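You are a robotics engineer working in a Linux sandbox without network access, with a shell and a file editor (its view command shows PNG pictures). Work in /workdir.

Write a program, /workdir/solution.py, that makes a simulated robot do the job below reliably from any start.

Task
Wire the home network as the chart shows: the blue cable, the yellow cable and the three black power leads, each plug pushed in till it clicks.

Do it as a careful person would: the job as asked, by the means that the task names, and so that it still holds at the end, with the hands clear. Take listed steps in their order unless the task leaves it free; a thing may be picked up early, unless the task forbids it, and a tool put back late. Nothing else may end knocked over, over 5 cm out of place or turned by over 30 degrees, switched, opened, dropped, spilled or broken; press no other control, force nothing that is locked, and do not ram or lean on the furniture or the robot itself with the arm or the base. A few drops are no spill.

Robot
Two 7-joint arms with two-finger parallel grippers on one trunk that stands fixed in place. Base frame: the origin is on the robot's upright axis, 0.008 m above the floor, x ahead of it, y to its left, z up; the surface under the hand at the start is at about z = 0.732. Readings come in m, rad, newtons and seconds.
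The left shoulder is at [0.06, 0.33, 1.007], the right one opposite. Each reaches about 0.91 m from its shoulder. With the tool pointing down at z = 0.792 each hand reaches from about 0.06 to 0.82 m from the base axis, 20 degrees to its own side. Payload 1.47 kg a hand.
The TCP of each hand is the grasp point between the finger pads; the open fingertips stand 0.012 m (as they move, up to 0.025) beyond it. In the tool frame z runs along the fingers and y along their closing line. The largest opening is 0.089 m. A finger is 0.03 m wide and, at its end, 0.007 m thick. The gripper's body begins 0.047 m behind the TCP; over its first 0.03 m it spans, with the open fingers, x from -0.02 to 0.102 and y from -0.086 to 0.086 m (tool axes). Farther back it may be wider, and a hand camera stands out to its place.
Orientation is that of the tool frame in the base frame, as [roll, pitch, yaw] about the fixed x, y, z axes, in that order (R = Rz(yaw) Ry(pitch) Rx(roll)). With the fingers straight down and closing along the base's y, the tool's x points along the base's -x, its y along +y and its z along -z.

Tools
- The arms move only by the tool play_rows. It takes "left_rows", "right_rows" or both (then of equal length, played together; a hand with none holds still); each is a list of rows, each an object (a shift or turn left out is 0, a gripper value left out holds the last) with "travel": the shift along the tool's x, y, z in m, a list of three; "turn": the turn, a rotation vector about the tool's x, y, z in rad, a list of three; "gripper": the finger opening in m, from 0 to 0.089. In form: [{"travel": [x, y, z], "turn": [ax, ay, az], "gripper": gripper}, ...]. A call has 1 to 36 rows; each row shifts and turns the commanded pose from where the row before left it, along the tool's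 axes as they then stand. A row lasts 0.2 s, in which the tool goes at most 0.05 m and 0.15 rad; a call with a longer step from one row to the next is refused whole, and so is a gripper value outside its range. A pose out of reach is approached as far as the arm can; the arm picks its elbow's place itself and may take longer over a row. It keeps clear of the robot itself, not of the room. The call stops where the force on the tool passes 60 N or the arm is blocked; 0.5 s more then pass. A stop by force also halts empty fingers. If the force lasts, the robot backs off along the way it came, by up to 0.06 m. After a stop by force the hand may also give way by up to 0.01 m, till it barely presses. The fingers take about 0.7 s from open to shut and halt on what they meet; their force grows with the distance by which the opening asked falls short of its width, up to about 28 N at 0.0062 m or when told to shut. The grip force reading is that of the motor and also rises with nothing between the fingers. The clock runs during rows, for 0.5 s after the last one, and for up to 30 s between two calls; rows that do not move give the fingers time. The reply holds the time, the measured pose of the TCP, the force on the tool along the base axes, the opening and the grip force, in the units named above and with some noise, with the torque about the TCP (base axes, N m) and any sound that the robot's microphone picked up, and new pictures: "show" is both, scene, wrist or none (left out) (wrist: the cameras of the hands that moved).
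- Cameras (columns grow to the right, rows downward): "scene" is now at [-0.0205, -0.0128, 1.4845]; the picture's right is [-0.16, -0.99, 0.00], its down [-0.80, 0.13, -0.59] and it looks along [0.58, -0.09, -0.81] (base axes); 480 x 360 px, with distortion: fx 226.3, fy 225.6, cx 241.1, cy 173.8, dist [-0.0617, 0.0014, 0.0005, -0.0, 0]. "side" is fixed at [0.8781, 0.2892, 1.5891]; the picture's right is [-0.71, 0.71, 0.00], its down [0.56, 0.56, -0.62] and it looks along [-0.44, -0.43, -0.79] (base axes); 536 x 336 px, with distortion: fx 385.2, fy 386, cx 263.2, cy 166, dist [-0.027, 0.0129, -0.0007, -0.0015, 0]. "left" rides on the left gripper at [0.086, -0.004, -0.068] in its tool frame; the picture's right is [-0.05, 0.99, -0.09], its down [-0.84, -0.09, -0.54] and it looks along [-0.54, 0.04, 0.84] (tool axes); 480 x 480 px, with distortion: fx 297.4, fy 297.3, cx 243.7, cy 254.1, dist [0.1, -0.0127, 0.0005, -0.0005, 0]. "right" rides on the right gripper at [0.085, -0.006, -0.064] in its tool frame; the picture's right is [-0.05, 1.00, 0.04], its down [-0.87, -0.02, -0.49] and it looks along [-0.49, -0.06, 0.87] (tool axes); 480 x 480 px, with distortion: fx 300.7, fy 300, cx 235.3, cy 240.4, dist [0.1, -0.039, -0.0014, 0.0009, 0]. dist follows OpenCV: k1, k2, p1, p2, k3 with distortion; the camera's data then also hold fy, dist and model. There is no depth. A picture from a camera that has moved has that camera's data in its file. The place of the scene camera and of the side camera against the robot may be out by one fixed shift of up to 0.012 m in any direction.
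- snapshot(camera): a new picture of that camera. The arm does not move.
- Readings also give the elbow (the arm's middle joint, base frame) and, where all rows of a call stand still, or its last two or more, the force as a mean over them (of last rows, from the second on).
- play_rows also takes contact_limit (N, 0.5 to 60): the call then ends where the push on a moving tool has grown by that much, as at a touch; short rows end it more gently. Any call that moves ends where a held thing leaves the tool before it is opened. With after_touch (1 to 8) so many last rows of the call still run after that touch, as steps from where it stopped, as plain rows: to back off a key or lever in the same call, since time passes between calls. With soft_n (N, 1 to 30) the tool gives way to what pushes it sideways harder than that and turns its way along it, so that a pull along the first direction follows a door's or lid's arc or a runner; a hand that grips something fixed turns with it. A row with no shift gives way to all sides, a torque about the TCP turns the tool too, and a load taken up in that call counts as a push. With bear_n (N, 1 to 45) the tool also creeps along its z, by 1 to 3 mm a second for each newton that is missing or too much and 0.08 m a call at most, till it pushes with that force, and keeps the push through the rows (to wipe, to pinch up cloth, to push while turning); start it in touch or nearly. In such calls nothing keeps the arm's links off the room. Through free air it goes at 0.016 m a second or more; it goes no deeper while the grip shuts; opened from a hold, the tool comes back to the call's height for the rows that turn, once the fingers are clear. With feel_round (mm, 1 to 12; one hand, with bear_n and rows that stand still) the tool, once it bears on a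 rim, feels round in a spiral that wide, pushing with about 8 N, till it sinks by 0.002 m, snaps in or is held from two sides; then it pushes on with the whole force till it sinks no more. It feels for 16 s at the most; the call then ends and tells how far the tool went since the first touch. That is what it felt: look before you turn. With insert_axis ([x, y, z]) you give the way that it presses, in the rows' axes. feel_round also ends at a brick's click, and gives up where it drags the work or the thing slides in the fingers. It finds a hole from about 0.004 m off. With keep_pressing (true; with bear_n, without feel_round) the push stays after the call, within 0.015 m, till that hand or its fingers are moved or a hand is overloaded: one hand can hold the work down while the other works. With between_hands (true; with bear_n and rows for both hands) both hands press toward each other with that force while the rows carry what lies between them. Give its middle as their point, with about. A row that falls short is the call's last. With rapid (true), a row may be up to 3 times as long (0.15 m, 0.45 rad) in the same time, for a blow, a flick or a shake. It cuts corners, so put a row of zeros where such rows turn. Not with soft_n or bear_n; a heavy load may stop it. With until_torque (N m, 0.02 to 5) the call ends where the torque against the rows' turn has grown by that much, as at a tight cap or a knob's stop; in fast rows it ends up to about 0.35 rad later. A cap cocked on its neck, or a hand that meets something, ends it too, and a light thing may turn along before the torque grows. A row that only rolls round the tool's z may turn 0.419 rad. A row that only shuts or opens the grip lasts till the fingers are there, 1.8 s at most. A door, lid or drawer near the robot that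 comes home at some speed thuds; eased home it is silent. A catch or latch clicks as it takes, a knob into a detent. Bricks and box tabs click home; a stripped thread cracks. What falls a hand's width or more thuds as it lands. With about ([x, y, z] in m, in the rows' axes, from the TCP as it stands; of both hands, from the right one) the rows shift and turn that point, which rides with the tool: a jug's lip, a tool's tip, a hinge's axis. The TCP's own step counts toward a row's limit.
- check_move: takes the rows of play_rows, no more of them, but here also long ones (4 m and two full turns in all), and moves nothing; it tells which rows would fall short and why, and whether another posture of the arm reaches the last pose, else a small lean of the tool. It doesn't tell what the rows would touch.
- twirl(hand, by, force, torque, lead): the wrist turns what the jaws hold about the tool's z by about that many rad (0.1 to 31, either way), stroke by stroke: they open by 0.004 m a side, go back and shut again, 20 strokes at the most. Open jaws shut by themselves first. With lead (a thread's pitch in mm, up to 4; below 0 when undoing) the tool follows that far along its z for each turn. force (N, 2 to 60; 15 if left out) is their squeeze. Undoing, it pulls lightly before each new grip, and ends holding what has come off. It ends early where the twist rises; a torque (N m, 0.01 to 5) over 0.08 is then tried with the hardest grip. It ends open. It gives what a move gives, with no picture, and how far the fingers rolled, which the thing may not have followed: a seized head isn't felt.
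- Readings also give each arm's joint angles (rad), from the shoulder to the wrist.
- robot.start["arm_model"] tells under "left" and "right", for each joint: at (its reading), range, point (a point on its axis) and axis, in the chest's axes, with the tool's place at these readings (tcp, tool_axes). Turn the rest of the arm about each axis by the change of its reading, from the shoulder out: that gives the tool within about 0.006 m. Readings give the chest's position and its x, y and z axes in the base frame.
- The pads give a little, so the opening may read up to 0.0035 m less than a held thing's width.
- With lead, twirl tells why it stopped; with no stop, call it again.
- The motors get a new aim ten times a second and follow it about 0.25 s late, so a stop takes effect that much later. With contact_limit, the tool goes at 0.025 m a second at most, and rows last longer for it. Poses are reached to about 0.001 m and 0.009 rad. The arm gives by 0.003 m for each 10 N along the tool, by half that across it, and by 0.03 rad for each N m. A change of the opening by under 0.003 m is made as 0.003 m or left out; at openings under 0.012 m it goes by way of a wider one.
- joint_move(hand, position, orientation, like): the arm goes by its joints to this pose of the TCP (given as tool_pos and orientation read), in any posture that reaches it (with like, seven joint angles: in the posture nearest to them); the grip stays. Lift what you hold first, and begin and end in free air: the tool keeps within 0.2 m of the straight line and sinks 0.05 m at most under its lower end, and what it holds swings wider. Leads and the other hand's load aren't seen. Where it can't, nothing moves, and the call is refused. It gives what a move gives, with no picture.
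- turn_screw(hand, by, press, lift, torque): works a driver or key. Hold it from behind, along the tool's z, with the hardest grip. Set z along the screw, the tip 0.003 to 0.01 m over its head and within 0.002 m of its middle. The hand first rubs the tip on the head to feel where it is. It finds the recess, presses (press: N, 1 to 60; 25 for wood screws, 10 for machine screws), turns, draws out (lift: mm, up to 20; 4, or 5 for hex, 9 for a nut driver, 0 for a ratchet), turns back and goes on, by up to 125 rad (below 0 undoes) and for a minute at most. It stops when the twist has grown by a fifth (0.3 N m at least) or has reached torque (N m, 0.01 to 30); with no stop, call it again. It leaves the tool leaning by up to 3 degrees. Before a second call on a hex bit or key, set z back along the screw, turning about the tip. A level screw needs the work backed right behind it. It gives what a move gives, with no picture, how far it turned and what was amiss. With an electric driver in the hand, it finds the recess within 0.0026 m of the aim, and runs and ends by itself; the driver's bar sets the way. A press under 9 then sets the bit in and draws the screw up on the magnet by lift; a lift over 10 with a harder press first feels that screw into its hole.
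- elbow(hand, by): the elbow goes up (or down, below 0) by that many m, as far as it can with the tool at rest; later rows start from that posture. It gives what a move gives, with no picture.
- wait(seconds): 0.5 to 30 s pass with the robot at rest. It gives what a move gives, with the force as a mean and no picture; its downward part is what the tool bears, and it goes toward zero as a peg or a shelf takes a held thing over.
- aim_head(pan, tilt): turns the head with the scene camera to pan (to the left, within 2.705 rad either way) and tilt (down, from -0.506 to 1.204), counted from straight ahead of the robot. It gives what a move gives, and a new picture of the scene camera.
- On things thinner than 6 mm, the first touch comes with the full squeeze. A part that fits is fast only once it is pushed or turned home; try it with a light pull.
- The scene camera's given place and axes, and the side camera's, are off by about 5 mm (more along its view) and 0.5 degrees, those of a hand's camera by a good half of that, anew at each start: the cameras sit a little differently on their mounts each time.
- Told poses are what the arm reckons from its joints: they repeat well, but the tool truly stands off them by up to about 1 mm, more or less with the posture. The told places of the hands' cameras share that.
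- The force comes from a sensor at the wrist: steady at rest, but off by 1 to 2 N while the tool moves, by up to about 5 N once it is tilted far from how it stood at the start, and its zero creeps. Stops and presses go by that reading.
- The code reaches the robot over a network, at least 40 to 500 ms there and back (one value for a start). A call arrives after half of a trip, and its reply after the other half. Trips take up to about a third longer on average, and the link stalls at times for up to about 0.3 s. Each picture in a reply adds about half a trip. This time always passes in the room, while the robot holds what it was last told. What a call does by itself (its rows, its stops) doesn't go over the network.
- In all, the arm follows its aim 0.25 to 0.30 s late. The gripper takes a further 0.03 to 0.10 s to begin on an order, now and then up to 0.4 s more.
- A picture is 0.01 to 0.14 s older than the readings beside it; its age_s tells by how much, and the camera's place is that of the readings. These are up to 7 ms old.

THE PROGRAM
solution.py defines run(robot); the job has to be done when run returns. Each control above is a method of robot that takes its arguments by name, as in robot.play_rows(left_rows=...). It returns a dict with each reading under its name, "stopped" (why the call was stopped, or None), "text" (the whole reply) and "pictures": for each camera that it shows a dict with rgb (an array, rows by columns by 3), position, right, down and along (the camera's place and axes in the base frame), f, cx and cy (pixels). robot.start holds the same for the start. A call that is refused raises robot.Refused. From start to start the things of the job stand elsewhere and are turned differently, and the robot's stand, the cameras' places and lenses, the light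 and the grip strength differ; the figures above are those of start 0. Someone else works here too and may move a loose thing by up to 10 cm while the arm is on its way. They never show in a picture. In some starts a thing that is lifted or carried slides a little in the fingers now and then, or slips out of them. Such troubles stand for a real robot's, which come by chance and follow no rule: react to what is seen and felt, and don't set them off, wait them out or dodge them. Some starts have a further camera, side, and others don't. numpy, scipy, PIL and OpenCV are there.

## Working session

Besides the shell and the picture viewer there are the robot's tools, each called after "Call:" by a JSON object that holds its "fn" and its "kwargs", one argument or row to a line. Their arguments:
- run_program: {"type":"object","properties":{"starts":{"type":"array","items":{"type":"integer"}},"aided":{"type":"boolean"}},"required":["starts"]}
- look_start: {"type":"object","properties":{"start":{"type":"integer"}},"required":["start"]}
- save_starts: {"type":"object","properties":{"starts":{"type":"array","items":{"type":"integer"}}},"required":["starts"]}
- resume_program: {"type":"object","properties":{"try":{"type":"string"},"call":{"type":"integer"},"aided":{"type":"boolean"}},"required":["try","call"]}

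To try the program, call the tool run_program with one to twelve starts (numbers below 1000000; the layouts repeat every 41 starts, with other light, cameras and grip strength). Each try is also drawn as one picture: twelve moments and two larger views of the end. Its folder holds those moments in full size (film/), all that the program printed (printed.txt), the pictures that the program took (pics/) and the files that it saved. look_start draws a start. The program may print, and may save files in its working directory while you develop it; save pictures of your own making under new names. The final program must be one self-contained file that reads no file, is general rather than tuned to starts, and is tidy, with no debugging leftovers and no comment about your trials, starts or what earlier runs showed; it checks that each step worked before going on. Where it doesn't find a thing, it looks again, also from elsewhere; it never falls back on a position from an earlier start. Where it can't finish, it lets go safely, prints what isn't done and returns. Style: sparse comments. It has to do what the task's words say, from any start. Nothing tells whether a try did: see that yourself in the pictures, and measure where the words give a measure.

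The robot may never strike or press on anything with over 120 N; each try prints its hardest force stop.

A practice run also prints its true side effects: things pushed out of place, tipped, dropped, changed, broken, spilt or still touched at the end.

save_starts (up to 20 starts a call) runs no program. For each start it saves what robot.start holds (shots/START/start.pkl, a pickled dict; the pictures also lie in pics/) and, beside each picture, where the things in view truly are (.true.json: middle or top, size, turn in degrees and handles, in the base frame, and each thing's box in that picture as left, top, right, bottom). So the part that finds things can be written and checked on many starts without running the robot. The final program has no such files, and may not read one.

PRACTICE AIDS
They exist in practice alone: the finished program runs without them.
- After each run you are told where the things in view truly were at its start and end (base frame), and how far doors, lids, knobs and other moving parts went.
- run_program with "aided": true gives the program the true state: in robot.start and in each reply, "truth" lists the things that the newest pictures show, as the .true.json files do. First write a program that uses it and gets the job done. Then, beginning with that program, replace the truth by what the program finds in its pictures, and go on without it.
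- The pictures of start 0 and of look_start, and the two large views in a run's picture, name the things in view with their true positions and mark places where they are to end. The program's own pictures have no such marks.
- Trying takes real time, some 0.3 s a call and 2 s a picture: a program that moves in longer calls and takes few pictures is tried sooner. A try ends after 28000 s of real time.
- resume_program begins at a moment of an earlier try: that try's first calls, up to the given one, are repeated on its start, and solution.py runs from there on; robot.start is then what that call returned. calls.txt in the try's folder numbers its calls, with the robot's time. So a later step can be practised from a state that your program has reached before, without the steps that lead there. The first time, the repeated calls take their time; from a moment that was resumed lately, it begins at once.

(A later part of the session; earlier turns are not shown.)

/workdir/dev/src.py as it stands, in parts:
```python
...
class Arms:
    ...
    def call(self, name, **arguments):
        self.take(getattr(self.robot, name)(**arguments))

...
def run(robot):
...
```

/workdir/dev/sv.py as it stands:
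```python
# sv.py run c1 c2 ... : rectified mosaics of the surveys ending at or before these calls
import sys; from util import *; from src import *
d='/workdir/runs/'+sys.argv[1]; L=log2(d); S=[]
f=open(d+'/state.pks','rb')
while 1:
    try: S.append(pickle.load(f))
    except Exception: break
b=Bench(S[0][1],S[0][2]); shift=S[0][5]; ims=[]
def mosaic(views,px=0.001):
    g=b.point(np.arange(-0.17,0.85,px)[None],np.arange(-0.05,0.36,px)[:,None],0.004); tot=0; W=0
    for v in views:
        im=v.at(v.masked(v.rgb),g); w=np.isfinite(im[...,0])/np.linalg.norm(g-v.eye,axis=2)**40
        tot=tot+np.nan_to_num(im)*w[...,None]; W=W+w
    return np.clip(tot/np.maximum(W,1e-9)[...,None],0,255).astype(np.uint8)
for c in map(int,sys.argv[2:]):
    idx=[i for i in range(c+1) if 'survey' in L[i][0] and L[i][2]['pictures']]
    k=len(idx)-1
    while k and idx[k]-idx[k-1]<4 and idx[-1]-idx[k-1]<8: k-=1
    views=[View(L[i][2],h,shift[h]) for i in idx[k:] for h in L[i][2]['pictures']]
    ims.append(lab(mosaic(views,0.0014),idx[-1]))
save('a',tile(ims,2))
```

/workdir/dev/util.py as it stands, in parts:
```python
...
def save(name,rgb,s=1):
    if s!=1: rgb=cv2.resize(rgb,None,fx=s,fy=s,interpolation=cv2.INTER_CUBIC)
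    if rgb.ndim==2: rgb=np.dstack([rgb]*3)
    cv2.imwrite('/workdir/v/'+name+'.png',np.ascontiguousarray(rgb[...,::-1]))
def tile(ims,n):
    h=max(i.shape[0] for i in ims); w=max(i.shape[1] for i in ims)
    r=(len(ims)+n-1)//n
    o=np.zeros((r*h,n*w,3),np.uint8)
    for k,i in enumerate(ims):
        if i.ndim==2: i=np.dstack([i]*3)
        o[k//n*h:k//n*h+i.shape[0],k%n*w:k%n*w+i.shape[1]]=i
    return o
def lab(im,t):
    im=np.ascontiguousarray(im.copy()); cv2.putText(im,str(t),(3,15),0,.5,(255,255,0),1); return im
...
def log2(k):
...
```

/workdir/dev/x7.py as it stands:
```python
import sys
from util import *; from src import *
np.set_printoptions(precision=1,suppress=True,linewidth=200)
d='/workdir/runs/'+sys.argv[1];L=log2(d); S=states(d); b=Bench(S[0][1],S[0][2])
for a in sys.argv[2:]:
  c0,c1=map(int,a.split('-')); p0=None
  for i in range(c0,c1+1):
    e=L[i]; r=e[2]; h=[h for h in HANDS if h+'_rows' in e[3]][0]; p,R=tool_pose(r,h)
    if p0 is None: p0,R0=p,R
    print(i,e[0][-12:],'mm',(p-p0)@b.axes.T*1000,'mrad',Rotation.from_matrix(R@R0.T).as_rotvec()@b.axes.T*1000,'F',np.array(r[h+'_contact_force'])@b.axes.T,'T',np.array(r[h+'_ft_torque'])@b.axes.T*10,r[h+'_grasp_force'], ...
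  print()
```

View /workdir/v/a.png

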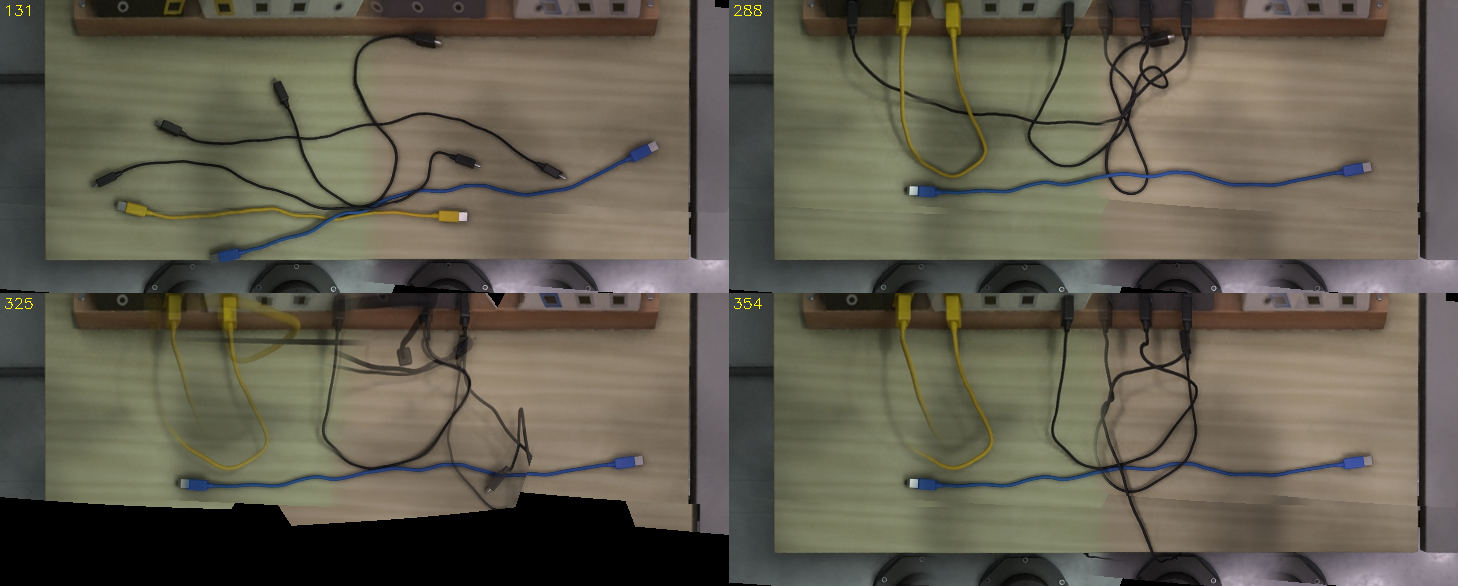

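```bash
cd /workdir/dev && cat > pic.py <<'E'
# pic.py RUN call[l|r] ... : whole wrist pictures
import sys; from util import *
L=log2('/workdir/runs/'+sys.argv[1]); ims=[]
for a in sys.argv[2:]:
    h={'l':'left','r':'right'}[a[-1]]; c=int(a[:-1])
    while h not in L[c][2]['pictures']: c+=1
    ims.append(lab(L[c][2]['pictures'][h]['rgb'],'%d %s'%(c,h)))
save('a',tile(ims,min(3,len(ims))),0.8)
E
python3 x7.py 014_start26 296-305 | cut -c1-190; python3 pic.py 014_start26 294r 305r 310r
```

```text
296 tch/tow/drag mm [0. 0. 0.] mrad [0. 0. 0.] F [ 0.7 -0.2  0.7] T [-0.2 -0.9  0.1] 0.0 None  6
297 drag/guarded mm [  1.1  -0.1 -37.6] mrad [-0.3 -8.4 -0. ] F [1.1 0.7 1.5] T [ 0.7 -1.2  0.1] 0.1 None  10
298 drag/guarded mm [  1.2   0.  -40.4] mrad [-0.3 -8.4 -0. ] F [0.9 0.4 2. ] T [ 0.2 -0.8  0.1] 0.0 None row 6 ( 7
299 tch/tow/drag mm [  1.2   0.  -40.3] mrad [-0.3 -8.4 -0. ] F [0.8 0.4 1.8] T [ 0.4 -0.7  0.1] 0.1 None  1
300 ow/drag/grip mm [  1.3   0.  -40.4] mrad [-0.3 -8.4 -0. ] F [0.9 0.2 0.9] T [ 0.4 -1.   0.1] 28.2 None  1
301 drag/guarded mm [ 37.4  27.3 -22.8] mrad [  4.9 -14.3  75. ] F [-2.  -3.1  1.5] T [ 0.5 -1.2  0.5] 27.8 None row 8 ( 17
302 drag/guarded mm [ 37.1  26.5 -30. ] mrad [  8.9 -11.5  79. ] F [-2.8 -4.6  2.9] T [ 0.8 -1.4  0.8] 28.2 None  3
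303 ow/drag/grip mm [ 34.   25.3 -27.4] mrad [ 14.  -15.2  82.1] F [-2.4 -1.6  1.4] T [ 0.6 -0.9  0.6] 0.1 None  1
304 rag/withdraw mm [36.3 24.9 39.7] mrad [ 14.3 -17.4  86.1] F [ -7.6 -11.9  -8.4] T [ 2.3 -4.3  1.8] 0.1 None  5
305 survey/look mm [-499.9   85.3  146.7] mrad [ -43.4    0.9 -265.3] F [ 0.3 -0.1  0. ] T [-0.4 -0.5 -0.2] 0.0 None row 3 ( 10
```

View /workdir/v/a.png

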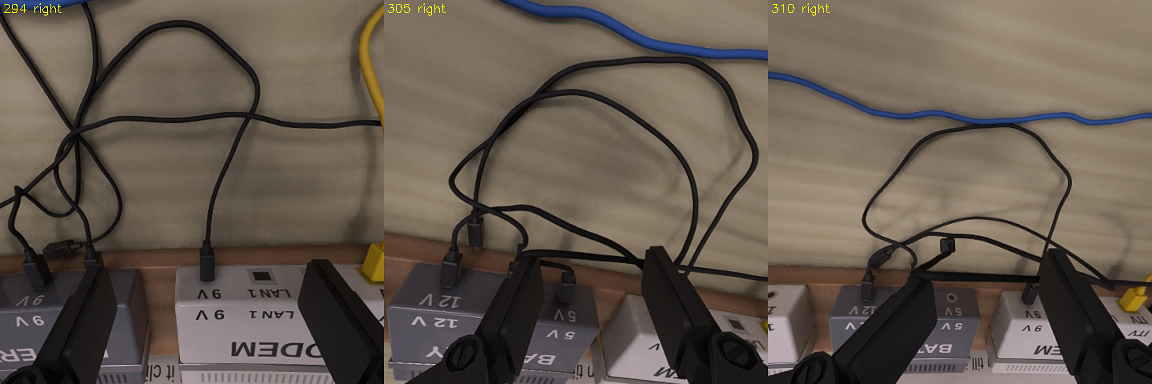

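```bash
cd /workdir/dev && sed -i "s/'T',np.array(r\[h+'_ft_torque'\])@b.axes.T\*10,//" x7.py; grep -n "push\|before\|SEATED" ../runs/014_start32/dbg.txt | sed -n '9,17p' | cut -c1-150; python3 x7.py 014_start32 204-208 229-233 420-425| cut -c1-170; ./w.sh 014_start40 0 214; for n in 1 3 9 13 14 25; do ./w.sh 014_start$n | grep -v "g1/[.0-9]* p14:[-0-9.]* \(F:[0-9.]* \|p28:[0-9.]* \)\?OK" | grep -v "^ \|S . .* lay([^)]*)\( JOINT_MOVE\)*$" | sed "s/^/$n /" | cut -c1-170; done
```

```text
98:[c170 t433 r620] push 14 depth 4.9 [-1.132  0.848  0.535 -2.004  3.59 ] 0.0119
100:[c171 t437 r629] push 28 depth 13.0 [ -2.032  -0.152  -2.477 -28.004  12.592] 0.0119
101:[c171 t437 r629] SEATED 5
119:[c204 t518 r743] before l6(59,34,42,0 m0.87 e -1.0 -0.4 0.5 0 t94)
120:[c206 t521 r751] push 14 depth 5.2 [-0.781 -0.227 -6.406 -7.002  5.59 ] 0.0152
121:[c207 t526 r759] push 28 depth 15.4 [ -1.981  -2.127  -4.583 -35.002   1.593] 0.0152
122:[c208 t530 r764] push 46 depth 18.7 [ -2.381  -2.527   0.398 -42.002   5.593] 0.0149
133:[c229 t581 r846] before l6(60,34,43,0 m0.90 e -1.3 0.2 0.1 0 t90)
134:[c231 t585 r854] push 14 depth 7.5 [-1.356  0.071 -1.465 -5.002  3.59 ] 0.0152
204 arry/guarded mm [0. 0. 0.] mrad [0. 0. 0.] F [ 0.1  0.1 -0.7] 22.7 None  17
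205 sert/guarded mm [ 0.4 -4.7  1.2] mrad [-11.   -0.1  -1. ] F [-0.1 -0.1 -0.8] 22.7 None  2
206 push/guarded mm [  0.4 -13.6   0.7] mrad [-11.   -2.1  -1.9] F [ 0.5  0.6 -0.8] 23.0 None row 8 ( 13
207 push/guarded mm [  0.7 -24.4  -1.2] mrad [-39.    1.8  -0. ] F [-4.  21.9  2.7] 22.3 None  21
208 push/guarded mm [  0.8 -27.8  -1.6] mrad [-46.   -2.1   5. ] F [-12.3  55.8  15.8] 22.8 None  18

229 arry/guarded mm [0. 0. 0.] mrad [0. 0. 0.] F [ 0.2  0.4 -0.6] 23.2 None  14
230 sert/guarded mm [ 0.4 -6.2 -1. ] mrad [-0.  -1.2  0. ] F [ 0.1  0.5 -0.4] 22.9 None  2
231 push/guarded mm [  0.4 -16.   -0.7] mrad [-7.  -3.2 -1.9] F [ 0.3  0.9 -0.4] 23.4 None row 9 ( 12
232 push/guarded mm [  0.5 -25.2  -1.7] mrad [-30.   1.  -3.] F [-4.1 21.8  6. ] 23.4 snap  19
233 release/grip mm [  0.4 -25.2  -1.7] mrad [-30.   1.  -2.] F [-0.1  0.4 -0.3] 0.0 None  1

420 arry/guarded mm [0. 0. 0.] mrad [0. 0. 0.] F [ 0.5  0.4 -0.2] 23.4 None  21
421 sert/guarded mm [ 0.1 -4.6  1.1] mrad [0. 0. 0.] F [ 0.5  0.6 -0.7] 22.7 None  2
422 push/guarded mm [  1.6 -15.4   0.9] mrad [-2. -0. -2.] F [ 2.7  0.1 -0.6] 22.6 None row 10  12
423 push/guarded mm [  1.4 -22.9  -1.3] mrad [-30.   -5.   -1.9] F [-2.4 22.2  4.5] 22.8 None  19
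424 push/guarded mm [  1.7 -26.8  -2. ] mrad [-41.   -8.9   2.2] F [0.2 5.9 3. ] 23.2 None row 19  19
425 _step/insert mm [ 1.5 -5.1 -2.3] mrad [-41.   -8.9   2.2] F [ 0.6  0.1 -0.3] 22.8 None  8

 JOINT_MOVE JOINT_MOVE MIX MIX MIX MIX MIX MIX
c26 F r a3(467,135,6,-62)->6 g1/.019 p14:6.4 p28:9.5 OK
c44 F l a4(43,57,7,80)->5 g1/.000 PAIRS1 p14:4.4 p28:8.7 OK
c68 S r a5(616,29,7,-77)->7 g0/.000 lay(630,80,-84 c0.00)
c85 F l a2(8,178,7,83)->8 g1/.000 p14:2.3 p28:6.5 OK
c104 F l a0(-72,209,7,91)->0 g1/.000 p14:4.9 p28:8.4 OK
c123 F l l6(28,271,7,136)->1 g1/.013 p14:11.2 OK
c141 F r l7(334,286,7,-111)->2 g1/.001 p14:12.1 OK
c159 F r a5(631,80,7,-77)->7 g1/.000 p14:6.0 p28:9.6 OK
c178 F r u9(698,185,7,-84)!->10 ERR -2.6 0.2 -0.7 69 t90 g1/.000 short0.0005 spare-0.0022 lay(690,240,-5 c0.00) SHORT SNAG SHORT SNAG SHORT
c196 F r a1(556,271,7,-103)->9 g1/.000 p14:4.7 p28:9.0 OK
1 c61 F l a4(154,48,7,89)->8 g0/.000 lay(135,140,84 c0.00)
1 c78 F l a4(130,140,7,89)->8 g0/.005 lay(150,80,87 c0.00)
1 c114 F l a2(48,70,7,134)->5 g0/.000 lay(150,80,109 c0.00)
1 c186 F l l6(2,212,7,62)->1 g1/.000 p14:5.9 p28:7.7 p46:12.4 OK
1 c243 F r a5(630,55,7,-120)->7 g0/.000 lay(615,90,-107 c0.00)
1 c260 F r a5(621,89,7,-132)->7 g0/.000 lay(600,130,-107 c0.00)
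1 c296 F r a3(705,193,7,-87)->9 g0/.063 short0.0122 spare-1.0000
1 c309 F r a3(705,193,7,-90)->9 g0/.059 short0.0094 spare-1.0000
1 c322 F r a3(705,193,7,-90)->9 g0/.068 tow0.0551/0.2065 short0.0119 spare-1.0000
1 c338 F r a3(705,193,7,-90)->9 g0/.104 SHORT
1 c348 F r a3(705,193,7,-90)->9 g0/.107 SHORT
1 c358 F r u9(694,209,7,-105)->10 g0/.098 short0.0043 spare0.0006 lay(690,250,-105 c0.00)
1 c394 F l u8(103,189,7,100)->4 g1/.086 p14:-0.4 F:5.5 p28:5.6 p46:11.8 OK
1 c418 F r a3(704,194,7,-87)->9 g1/.000 tow0.0471/0.0471 pinch0.0029
3 c27 S r a1(543,18,6,-82)->6 shove
3 c38 S r a1(522,12,7,-64)->6 shove
3 c50 S r a1(479,15,7,-52)->6 shove
3 c79 S l a2(-40,8,7,82)->0 shove
3 c91 S l a2(-18,8,7,78)->0 shove
3 c103 S l a2(2,7,7,85)->0 shove
3 c115 S l a2(26,6,7,89)->0 shove
3 c127 S l a2(49,5,7,89)->0 shove
3 c157 F l a0(172,138,7,93)->8 g0/.010 PAIRS1 lay(105,140,90 c0.00)
3 c183 F r a0(103,140,7,89)->8 g0/.000 lay(105,180,90 c0.01) JOINT_MOVE
3 c219 S l a0(211,1,7,123)!->8 ERR -0.5 -1.6 -2.7 23 t60 shove STOP:n row 8 (left hand): the force on the too
3 c231 S l a0(213,15,7,59)->8 tow0.091/0.091 pinch0.0
3 c249 S l a0(213,14,7,59)->8 tow0.1505/0.1505 pinch0.003 MIX
3 c270 F r a0(233,76,7,37)->8 g1/.000 lay(195,90,35 c0.00)
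3 c287 F l a0(194,91,7,37)->8 g0/.000 PAIRS1 lay(45,120,90 c0.00)
3 c368 F r l7(386,239,7,-97)->2 ERR -2.1 0.7 2.3 4 t85 g1/.182 tow0.0709/0.1369 pinch0.0044
3 c388 F r l7(334,198,7,-79)->2 g0/.030 lay(405,120,-77 c0.00)
9 c26 S l a4(-52,24,5,89)->0 g0/.000 short0.0014 spare-0.0120
9 c57 S r a5(601,7,7,-86)->7 shove
9 c69 S r a5(561,8,7,-75)->7 shove JOINT_MOVE
9 c82 S r a5(536,11,7,-60)->7 shove
9 c129 F l a0(104,169,7,89)->8 g0/.036 lay(180,250,90 c0.00)
9 c164 F l a0(162,261,7,104)->8 g1/.000 p14:4.7 p28:12.1 STOP:n row 19 (left hand): the force on the to p46:15.2 lay(435,80,4 c0.02)
9 c189 F r a0(436,90,7,10)->8 ERR 0.1 0.2 -3.2 13 t76 g1/.000 short0.0009 spare0.0048 p14:9.3 OK
9 c242 F l l6(130,213,7,89)->1 g1/.213 tow0.1193/0.2304 pinch0.0064
9 c280 S l u8(-93,7,7,48)!->4 ERR -2.3 0.9 -0.3 -60 t90 g0/.000 short0.0015 spare-0.0017 lay(-30,140,4 c0.00) ROLLED
13 c28 S l a4(13,13,5,73)->0 shove
13 c40 S l a4(32,12,7,61)->0 shove
13 c245 F r u9(550,264,7,-102)->10 g1/.000 short0.0117 spare-1.0000
14 c26 S l a2(130,21,6,79)->8 shove
14 c38 S l a2(185,14,7,49)->8 shove
14 c84 S r a5(565,12,7,-78)->7 shove
14 c96 S r a5(523,6,7,-93)->7 shove
14 c108 S r a5(473,5,7,-89)->7 shove
14 c120 S r a5(427,5,7,-93)->7 shove
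14 c132 S r a5(412,5,7,-89)->7 shove
14 c220 F l a0(-1,195,7,94)->0 g1/.000 SHORT p14:-2.9 SHORT F:-3.1 SHORT SHORT F:5.3 p28:12.1 OK
14 c245 F r l7(372,159,7,-96)->2 g0/.019 lay(375,200,-99 c0.00)
14 c280 F r a5(424,69,7,-33)->7 g1/.000 STOP:n row 1 (right hand): the held thing left SNAG SNAG lay(465,80,-34 c0.00)
25 c26 S r a5(595,11,5,-80)->7 shove
25 c37 S r a5(560,14,7,-54)->7 shove
25 c49 S r a5(533,17,7,-43)->7 shove MIX
25 c123 F l a4(51,38,7,80)->5 g0/.000 lay(75,120,86 c0.00)
25 c195 F l l6(29,259,7,118)->1 g1/.131 tow0.0636/0.0636 pinch0.0045
25 c310 F l u8(86,166,7,73)->4 g0/.010 lay(120,230,74 c0.00) SNAG SNAG
25 c328 F l u8(126,176,7,28)->4 ERR -0.8 -1.3 -3.0 -6 t107 g0/.138 tow0.0609/0.0609 pinch0.004
25 c348 F l u8(229,116,7,-13)->4 ERR 1.0 -0.4 -2.7 -6 t107 g1/.020 p14:0.4 F:7.3 p28:14.2 OK
```

```bash
cd /workdir/dev && python3 x7.py 013_start13 250-252 | cut -c1-170; python3 x7.py 014_start13 250-252 | cut -c1-170;python3 x7.py 014_start2 217-219 269-275| cut -c1-170; python3 x7.py 014_start14 288-295 | cut -c1-170;  python3 x7.py 014_start25 317-323 | cut -c1-170; python3 - <<'E'
import subprocess,cv2,numpy as np
ims=[]
for n,c in ((2,212),(2,261),(14,280),(14,300),(25,310),(25,328)):
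    subprocess.run(['python3','sv.py','014_start%d'%n,str(c)])
    ims.append(cv2.imread('/workdir/v/a.png')[:, :729])
cv2.imwrite('/workdir/v/b.png',np.vstack([np.hstack(ims[i:i+2]) for i in (0,2,4)]))
E
```

```text
250 p/fetch/pick mm [0. 0. 0.] mrad [0. 0. 0.] F [ 0.3  0.2 -0.2] 0.0 None  19
251 pick/guarded mm [  1.1   0.3 -27.8] mrad [-1.5 -7.5 -0.1] F [ 0.3 -0.   0. ] 0.0 None  6
252 pick/guarded mm [  1.1  -0.7 -29.8] mrad [-1.5 -7.5  1.9] F [0.2 0.2 0. ] 0.0 None  7

217 /forced/pick mm [0. 0. 0.] mrad [0. 0. 0.] F [0.1 0.1 0.7] 0.0 None  24
218 pick/guarded mm [ -4.1  -5.2 -25.7] mrad [ 2.2 -0.1 -2.4] F [0.4 0.3 3.4] 0.5 None  6
219 pick/guarded mm [ -4.7  -6.9 -31.2] mrad [13.6 -1.4 -1.4] F [ 0.3 -0.6  4.7] 0.1 None row 7 ( 8

269 ed/pick/grip mm [0. 0. 0.] mrad [0. 0. 0.] F [0.2 0.3 1.5] 27.8 None  1
270 pick/guarded mm [-1.4  3.8 27.6] mrad [-3.3 -2.2  2. ] F [-0.8  0.2 -1.6] 28.1 None  4
271 arry/guarded mm [-1.5  3.2 31.1] mrad [-5.9 -0.1  2.6] F [-0.2 -0.5 -0.4] 27.4 None row 1 ( 8
272 arry/guarded mm [-1.9  3.9 32.4] mrad [ 2.8 -0.6  3.2] F [-0.6 -0.3 -1.3] 27.5 None row 1 ( 12
273 down/guarded mm [-2.3  3.9  4.1] mrad [2.5 1.7 3. ] F [ 0.3 -0.3  1.2] 28.1 None row 11  11
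274 release/grip mm [-2.3  4.   4.1] mrad [2.5 1.7 3. ] F [ 0.1 -0.2  0.8] 0.0 None  1
275 ase/withdraw mm [-4.3  6.8 87.8] mrad [2.5 1.7 3. ] F [-0.1 -0.7  0.8] 0.0 None  5

288 ch/pick/grip mm [0. 0. 0.] mrad [0. 0. 0.] F [ 1.6 -1.1  1.6] 27.6 None  1
289 pick/guarded mm [ 1.3  3.  27.6] mrad [0. 0. 0.] F [ 0.2 -0.2  0.3] 28.1 None  4
290 arry/guarded mm [ 2.   2.5 39.1] mrad [0. 0. 0.] F [ 0.1 -0.2  0.2] 28.2 None row 1 ( 13
291 arry/guarded mm [ 6.3  2.8 77.3] mrad [-7.8  3.5 -7.3] F [ 2.1 -1.  -2.8] 28.2 None row 2 ( 16
292 arry/guarded mm [36.9 11.3 20.8] mrad [-52.9  87.4  -6.2] F [-0.3  0.   0.6] 28.1 None  4
293 down/guarded mm [37.3 10.5  1.9] mrad [-50.5  87.4  -4.2] F [-0.5 -1.2  0.7] 27.4 None  7
294 release/grip mm [38.4 10.8  2. ] mrad [-50.5  87.4  -4.2] F [ 0.2 -0.2  0.8] 0.1 None  1
295 ase/withdraw mm [37.5 12.7 86.2] mrad [-50.5  87.4  -4.2] F [0.1 0.1 0.5] 0.0 None  5

317 pick/guarded mm [0. 0. 0.] mrad [0. 0. 0.] F [0.2 0.1 0.4] 0.0 None  8
318 ch/pick/grip mm [-0.1 -0.   0. ] mrad [0. 0. 0.] F [ 0.2 -0.1  0.2] 28.3 None  1
319 pick/guarded mm [ 6.8  1.9 28. ] mrad [-7.5  0.8 -0.2] F [ 0.2 -0.1  0.1] 27.7 None  4
320 arry/guarded mm [27.1 47.1 60.5] mrad [ 2.  -6.7 10. ] F [-1.  -3.3 -0.4] 28.1 None row 5 ( 7
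321 arry/guarded mm [36.2 59.8 37.3] mrad [18.9 14.2 -5.6] F [-1.3 -2.6  4.6] 27.4 None row 8 ( 8
322 down/guarded mm [36.7 58.9 36.4] mrad [19.3 16.4 -1.8] F [-2.3 -2.5  4.7] 28.1 None row 3 ( 13
323 release/grip mm [36.7 59.3 36.7] mrad [24.3 20.  -1.3] F [ 0.3 -0.5  0. ] 0.1 None  1
Traceback (most recent call last):
  File "/workdir/dev/x7.py", line 4, in <module>
    d='/workdir/runs/'+sys.argv[1];L=log2(d); S=states(d); b=Bench(S[0][1],S[0][2])
                                     ~~~~^^^
  File "/workdir/dev/util.py", line 56, in log2
    f=open(d+'/log.pks','rb');out=[]
FileNotFoundError: [Errno 2] No such file or directory: '/workdir/runs/013_start13/log.pks'
```

View /workdir/v/b.png

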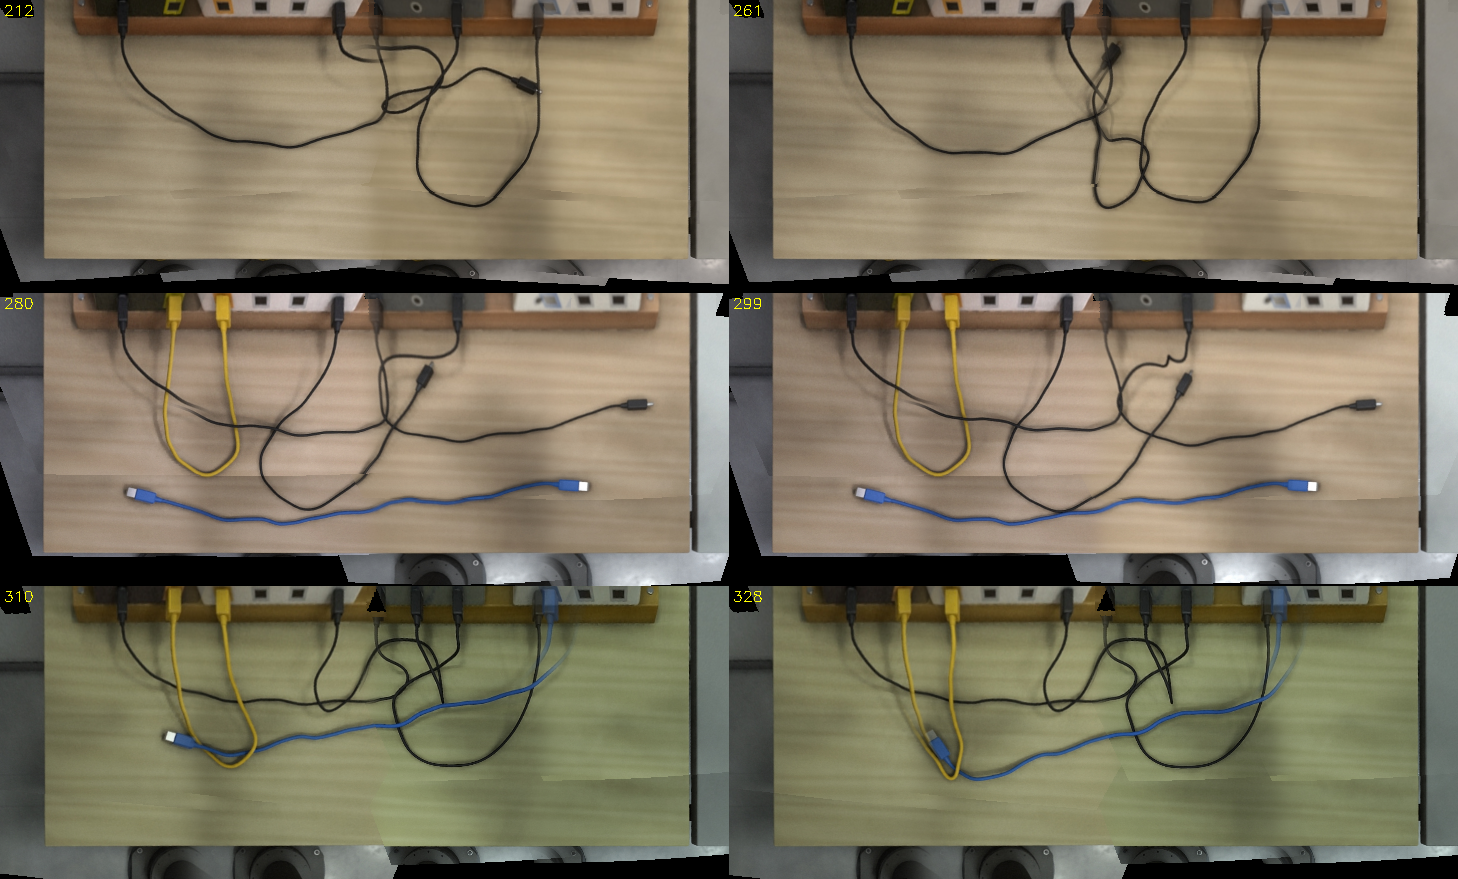

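```bash
cd /workdir/dev && ls && wc -l p*.py wrap.py && cat p1_cam.py p5_arms.py
```

```text
base.py
bench.py
build.sh
crop.py
ed.py
lint.py
mk.sh
old_arms.py
old_job1.txt
old_src.py
p1_cam.py
p2_row.py
p3_chart.py
p4_old.py
p4_plugs.py
p5_arms.py
p6_plan.py
p7_job.py
pic.py
rows.pkl
src.py
sv.py
t0.py
t_chart.py
t_dev.py
t_fing.py
t_plug.py
t_row.py
t_row2.py
util.py
v.sh
w.sh
wrap.py
x1.py
x10.py
x11.py
x12.py
x13.py
x14.py
x2.py
x3.py
x4.py
x5.py
x6.py
x7.py
x8.py
x9.py
  199 p1_cam.py
  100 p2_row.py
   56 p3_chart.py
  279 p4_old.py
  287 p4_plugs.py
  110 p5_arms.py
  109 p6_plan.py
  642 p7_job.py
    8 pic.py
   71 wrap.py
 1861 total
"""Wires the home network as its chart shows."""
import itertools
from dataclasses import dataclass

import cv2
import numpy as np
from scipy import ndimage
from scipy.optimize import least_squares, linear_sum_assignment
from scipy.spatial.transform import Rotation

HANDS = ('left', 'right')
SIDE = {'left': 1, 'right': -1}
OTHER = {'left': 'right', 'right': 'left'}
UP = np.array([0.0, 0.0, 1.0])
FINGERS_DOWN = np.diag([-1.0, 1.0, -1.0])
OPEN = 0.089


class Stuck(Exception):
    """The job can't go on."""


# ---------------------------------------------------------------- geometry

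def unit(v):
    return v / (np.linalg.norm(v, axis=-1, keepdims=True) + 1e-12)


def wrap(a):
    return (a + np.pi) % (2 * np.pi) - np.pi


def heading(yaw):
    return np.stack([np.cos(yaw), np.sin(yaw), np.zeros_like(yaw)], -1)


def tool_axes(yaw, tilt=0.0, lean=0.0):
    """Fingers down, pointing by tilt toward the heading yaw and by lean to its left; the camera is behind them."""
    return Rotation.from_euler('ZXY', np.stack(np.broadcast_arrays(yaw, lean, -tilt), -1)).as_matrix() @ FINGERS_DOWN


def stance(point, yaw, tilt=0.0, lean=0.0, of=(0, 0, 0)):
    """The hand's x, y, z, yaw, tilt, lean that put the tool frame's point `of` at `point`."""
    return np.r_[point - tool_axes(yaw, tilt, lean) @ np.array(of, float), yaw, tilt, lean]


def tool_pose(reading, hand):
    return (np.array(reading[hand + '_tool_pos'], float),
            Rotation.from_euler('xyz', reading[hand + '_orientation']).as_matrix())


def tip_reach(opening):
    return np.interp(opening, [0, 0.015, 0.026, 0.045, 0.07, OPEN], [0.0243, 0.0248, 0.0245, 0.0233, 0.0185, 0.012])


def span(reach, step):
    n = int(round(reach / step))
    return np.arange(-n, n + 1) * step


def lattice(*axes):
    return np.stack(np.meshgrid(*axes, indexing='ij'), -1).reshape(-1, len(axes))


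def climb(score, start, steps, rounds):
    """Maximises score, which rates many parameter rows at once, on ever finer grids."""
    best, steps = np.array(start, float), np.array(steps, float)
    moves = lattice(*[[0, -1, 1] if s else [0] for s in steps])
    value = -np.inf
    for _ in range(rounds):
        for _ in range(6):
            values = score(best + moves * steps)
            k = int(values.argmax())
            best, value = best + moves[k] * steps, float(values[k])
            if k == 0:
                break
        steps = steps / 2
    return best, value


def placed(points, poses):
    """Points under poses given as rows of x, y, z, yaw."""
    c, s = np.cos(poses[:, 3:4]), np.sin(poses[:, 3:4])
    x, y, z = np.moveaxis(points, -1, 0)
    return np.stack([poses[:, :1] + c * x - s * y, poses[:, 1:2] + s * x + c * y, poses[:, 2:3] + z], -1)


def count_near(places, points, reach):
    return sum(np.linalg.norm(points - place, axis=-1) < reach for place in places)


def disc(radius):
    r = span(np.floor(radius), 1)
    return (np.hypot(r[:, None], r[None]) <= radius).astype(np.uint8)


def blur(image, sigma):
    return cv2.GaussianBlur(image, (0, 0), sigma)


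# ---------------------------------------------------------------- cameras

def read_pixels(image, uv, outside=0.0):
    uv = np.asarray(uv, np.float32)
    flat = uv.reshape(-1, 2)
    rows = np.pad(flat, ((0, -len(flat) % 1024), (0, 0))).reshape(-1, 1024, 2)
    got = cv2.remap(image, rows, None, cv2.INTER_LINEAR, borderValue=(outside,) * 4)
    return got.reshape((-1,) + image.shape[2:])[:len(flat)].reshape(uv.shape[:-1] + image.shape[2:])


class View:
    """A hand camera's picture. shift corrects the camera's told place, in tool axes."""

    def __init__(self, reading, hand, shift=(0, 0, 0)):
        picture = reading['pictures'][hand]
        self.hand = hand
        self.tcp, self.tool = tool_pose(reading, hand)
        self.opening = reading[hand + '_grip_width']
        self.rgb = np.asarray(picture['rgb'], np.float32)
        self.grey = self.rgb.mean(2)
        self.eye = np.array(picture['position'], float) + self.tool @ np.array(shift, float)
        u, _, vt = np.linalg.svd(np.array([picture[k] for k in ('right', 'down', 'along')], float))
        self.axes = u @ vt
        self.focal = picture['f'], picture.get('fy', picture['f'])
        self.centre = picture['cx'], picture['cy']
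        self.dist = [float(k) for k in picture.get('dist', np.zeros(5))]
        self.clear = self._beside_fingers()

    def pixel(self, points):
        c = (np.asarray(points) - self.eye) @ self.axes.T
        depth = np.maximum(c[..., 2], 0.002)
        x, y = c[..., 0] / depth, c[..., 1] / depth
        shrink = np.minimum(1, 1.6 / np.maximum(np.hypot(x, y), 1e-6))
        x, y = x * shrink, y * shrink
        r = x * x + y * y
        k1, k2, p1, p2, k3 = self.dist
        gain = 1 + r * (k1 + r * (k2 + r * k3))
        u = (x * gain + 2 * p1 * x * y + p2 * (r + 2 * x * x)) / shrink
        v = (y * gain + 2 * p2 * x * y + p1 * (r + 2 * y * y)) / shrink
        return np.stack([self.focal[0] * u + self.centre[0], self.focal[1] * v + self.centre[1]], -1)

    def _beside_fingers(self):
        mask = np.ones(self.grey.shape, np.uint8)
        y, z = self.opening / 2, tip_reach(self.opening)
        for side in (1, -1):
            for box in (([-0.0175, 0.0175], [y - 0.001, y + 0.010], [z - 0.04, z + 0.001]),
                        ([-0.0185, 0.0185], [y + 0.001, y + 0.017], [z - 0.04, z - 0.011]),
                        ([-0.02, 0.02], [y - 0.004, y + 0.03], [z - 0.055, z - 0.036]),
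                        ([-0.02, 0.02], [0.0, 0.09], [z - 0.085, z - 0.055])):
                corners = np.clip(self.pixel((lattice(*box) * [1, side, 1]) @ self.tool.T + self.tcp), -2e4, 2e4)
                cv2.fillConvexPoly(mask, cv2.convexHull(corners.astype(np.int32)), 0)
        return mask.astype(bool)

    def masked(self, image):
        clear = self.clear if image.ndim == 2 else self.clear[..., None]
        return np.where(clear, image, np.nan).astype(np.float32)

    def brightness(self, sigma):
        return self.masked(np.log(blur(self.grey, sigma) + 12))

    def at(self, image, points):
        return read_pixels(image, self.pixel(points), np.nan)


def finger_edges(opening):
    """Points on the fingers' outline in the tool frame, with the outline's tangents and outward directions."""
    y, z = opening / 2, tip_reach(opening)
    edges = (((-0.0152, y, z - 0.02), (-0.0152, y, z - 0.005), (-1, 0, 0), 10),
             ((-0.011, y, z - 0.0005), (0.011, y, z - 0.0005), (0, 0, 1), 14),
             ((0.015, y + 0.003, z - 0.0011), (0.015, y + 0.006, z - 0.0011), (0, 0, 1), 5),
             ((0.015, y + 0.0071, z - 0.015), (0.015, y + 0.0071, z - 0.003), (0, 1, 0), 12))
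    rows = [np.array([p, np.subtract(b, a), out]) * [1, side, 1]
            for side in (1, -1) for a, b, out, n in edges for p in np.linspace(a, b, n)]
    return np.moveaxis(np.array(rows), 1, 0)


def camera_shift(view):
    """How far the camera truly sits from its told place, going by the open fingers; and the fit's quality."""
    points, tangent, outward = finger_edges(view.opening) @ view.tool.T
    points = points + view.tcp
    uv = view.pixel(points)
    normal = unit((view.pixel(points + 0.01 * tangent) - uv)[:, ::-1] * [1, -1])
    normal *= np.sign(((view.pixel(points + 1e-4 * outward) - uv) * normal).sum(1))[:, None]
    light = np.log(blur(view.grey, 1) + 10)
    shifts = lattice(span(0.009, 0.00075), span(0.009, 0.00075), span(0.018, 0.0015)) @ view.axes
    uv = view.pixel(points - shifts[:, None])
    contrast = np.clip(read_pixels(light, uv + 2 * normal) - read_pixels(light, uv - 2 * normal), -0.5, 0.5)
    shift = shifts[contrast.mean(1).argmax()]
    across, soft = span(4, 0.25), blur(view.grey, 0.7)
    for _ in range(2):
        uv = view.pixel(points - shift)
        profile = read_pixels(soft, uv[:, None] + across[:, None] * normal[:, None])
        slope = np.maximum(np.gradient(profile, axis=1), 0) ** 3
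        found = uv + ((slope * across).sum(1) / (slope.sum(1) + 1e-9))[:, None] * normal
        weight = np.clip((profile[:, -1] - profile[:, 0]) / 30, 0, 1)
        fit = least_squares(lambda mm: ((view.pixel(points - mm / 1000) - found) * normal).sum(1) * weight,
                            shift * 1000, loss='cauchy', f_scale=0.4)
        shift = fit.x / 1000
    return shift, float(np.mean((np.abs(fit.fun) < 0.8) & (weight > 0.4)))


# ---------------------------------------------------------------- arms

TIP = np.array([0, 0, 0.0246])
EASY_POSTURE = np.array([-1.0, 0.45, 1.2, 2.0, -0.3, 1.3, -2.5])


class Arms:
    """Moves the hands through stances and keeps the latest readings."""

    def __init__(self, robot):
        self.robot = robot
        self.reading, self.sounds = {}, ''
        self.now = {hand: np.zeros(6) for hand in HANDS}
        self.take(robot.start)
        self.shoulder = {hand: np.add(robot.start['chest position'], robot.start['arm_model'][hand]['point'][0])
                         for hand in HANDS}
        self.shift, self.eye, self.fits = {}, {}, {hand: [] for hand in HANDS}
        for hand in HANDS:
            self.calibrate(hand)

    def take(self, reply):
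        self.reading = {**{k: v for k, v in self.reading.items() if k.startswith(('left_', 'right_'))}, **reply}
        self.sounds += str(reply.get('heard') or '')
        for hand in HANDS:
            self.locate(hand, self.now[hand][3])

    def locate(self, hand, near_yaw):
        point, axes = tool_pose(self.reading, hand)
        yaw, lean, pitch = Rotation.from_matrix(axes @ FINGERS_DOWN).as_euler('ZXY')
        self.now[hand] = np.r_[point, near_yaw + wrap(yaw - near_yaw), -pitch, lean]

    def call(self, name, **arguments):
        self.take(getattr(self.robot, name)(**arguments))

    def opening(self, hand):
        return self.reading[hand + '_grip_width']

    def pictured(self, hand):
        if hand not in (self.reading.get('pictures') or {}):
            self.call('snapshot', camera=hand)
        return self.reading

    def view(self, hand, reading=None):
        return View(reading or self.pictured(hand), hand, self.shift[hand])

    def calibrate(self, hand):
        view = View(self.pictured(hand), hand)
        shift, quality = camera_shift(view)
        self.fits[hand].append((quality, shift @ view.tool))
        least = max(0.5, max(q for q, _ in self.fits[hand]) - 0.15)
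        self.shift[hand] = np.median([s for q, s in self.fits[hand] if q >= least] or [np.zeros(3)], 0)
        self.eye[hand] = (view.eye - view.tcp) @ view.tool + self.shift[hand]

    def stretch(self, hand, stances):
        """The share of the arm's comfortable reach that stances take."""
        down = tool_axes(*stances[..., 3:].T)[..., 2]
        arm = stances[..., :3] - 0.15 * down - self.shoulder[hand]
        along = (arm * down).sum(-1)
        return np.hypot(along, np.sqrt((arm * arm).sum(-1) - along ** 2) - 0.076) / 0.628

    def rows(self, hand, way, step, swing=0.125):
        rows, last = [], self.now[hand]
        for goal in way:
            change = goal - last
            count = max(np.linalg.norm(change[:3]) / step, (np.hypot(*change[3:5]) + abs(change[5])) / swing, 1)
            for here in np.linspace(last, goal, int(np.ceil(count)) + 1)[1:]:
                axes = tool_axes(*last[3:])
                rows.append({'travel': ((here - last)[:3] @ axes).tolist(),
                             'turn': Rotation.from_matrix(axes.T @ tool_axes(*here[3:])).as_rotvec().tolist()})
                last = here
        return rows

    def move(self, ways, step=0.045, opening=None, look=False, **options):
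        """Plays each hand's way, all at once, and tells whether they got to its end."""
        rows = {hand: self.rows(hand, way, step) for hand, way in ways.items()}
        yaws = {hand: (self.now[hand][3] + way[-1][3]) / 2 for hand, way in ways.items()}
        count = max(map(len, rows.values())) + look
        for hand in rows:
            rows[hand] += [{} for _ in range(count - len(rows[hand]))]
            if opening is not None:
                rows[hand][0]['gripper'] = opening
        for first in range(0, count, 36):
            show = {'show': 'wrist'} if look and first + 36 >= count else {}
            self.call('play_rows', **{h + '_rows': r[first:first + 36] for h, r in rows.items()}, **show, **options)
            arrived = not self.reading['stopped'] and 'out of reach' not in self.reading['text']
            if not arrived:
                break
        for hand, yaw in yaws.items():
            self.locate(hand, yaw)
        return arrived

    def guarded(self, hand, way, step, force):
        return self.move({hand: way}, step, contact_limit=force)

    def grip(self, hand, opening):
        self.call('play_rows', **{hand + '_rows': [{'gripper': opening}]})
        return self.opening(hand)

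    def ease(self, hand, slack=1.0):
        """Brings an arm whose joints have wandered back to an easy posture."""
        off = np.abs(self.reading[hand + '_joint angles'] - EASY_POSTURE)
        if (off > slack * np.array([1.5, 1.3, 1.6, 2.0, 1.6, 1.25, 2.0])).any():
            try:
                self.call('joint_move', hand=hand, position=[0.4, SIDE[hand] * 0.3, 1.1],
                          orientation=[np.pi, 0, np.pi], like=EASY_POSTURE.tolist())
            except self.robot.Refused:
                return
            self.locate(hand, 0.0)
```

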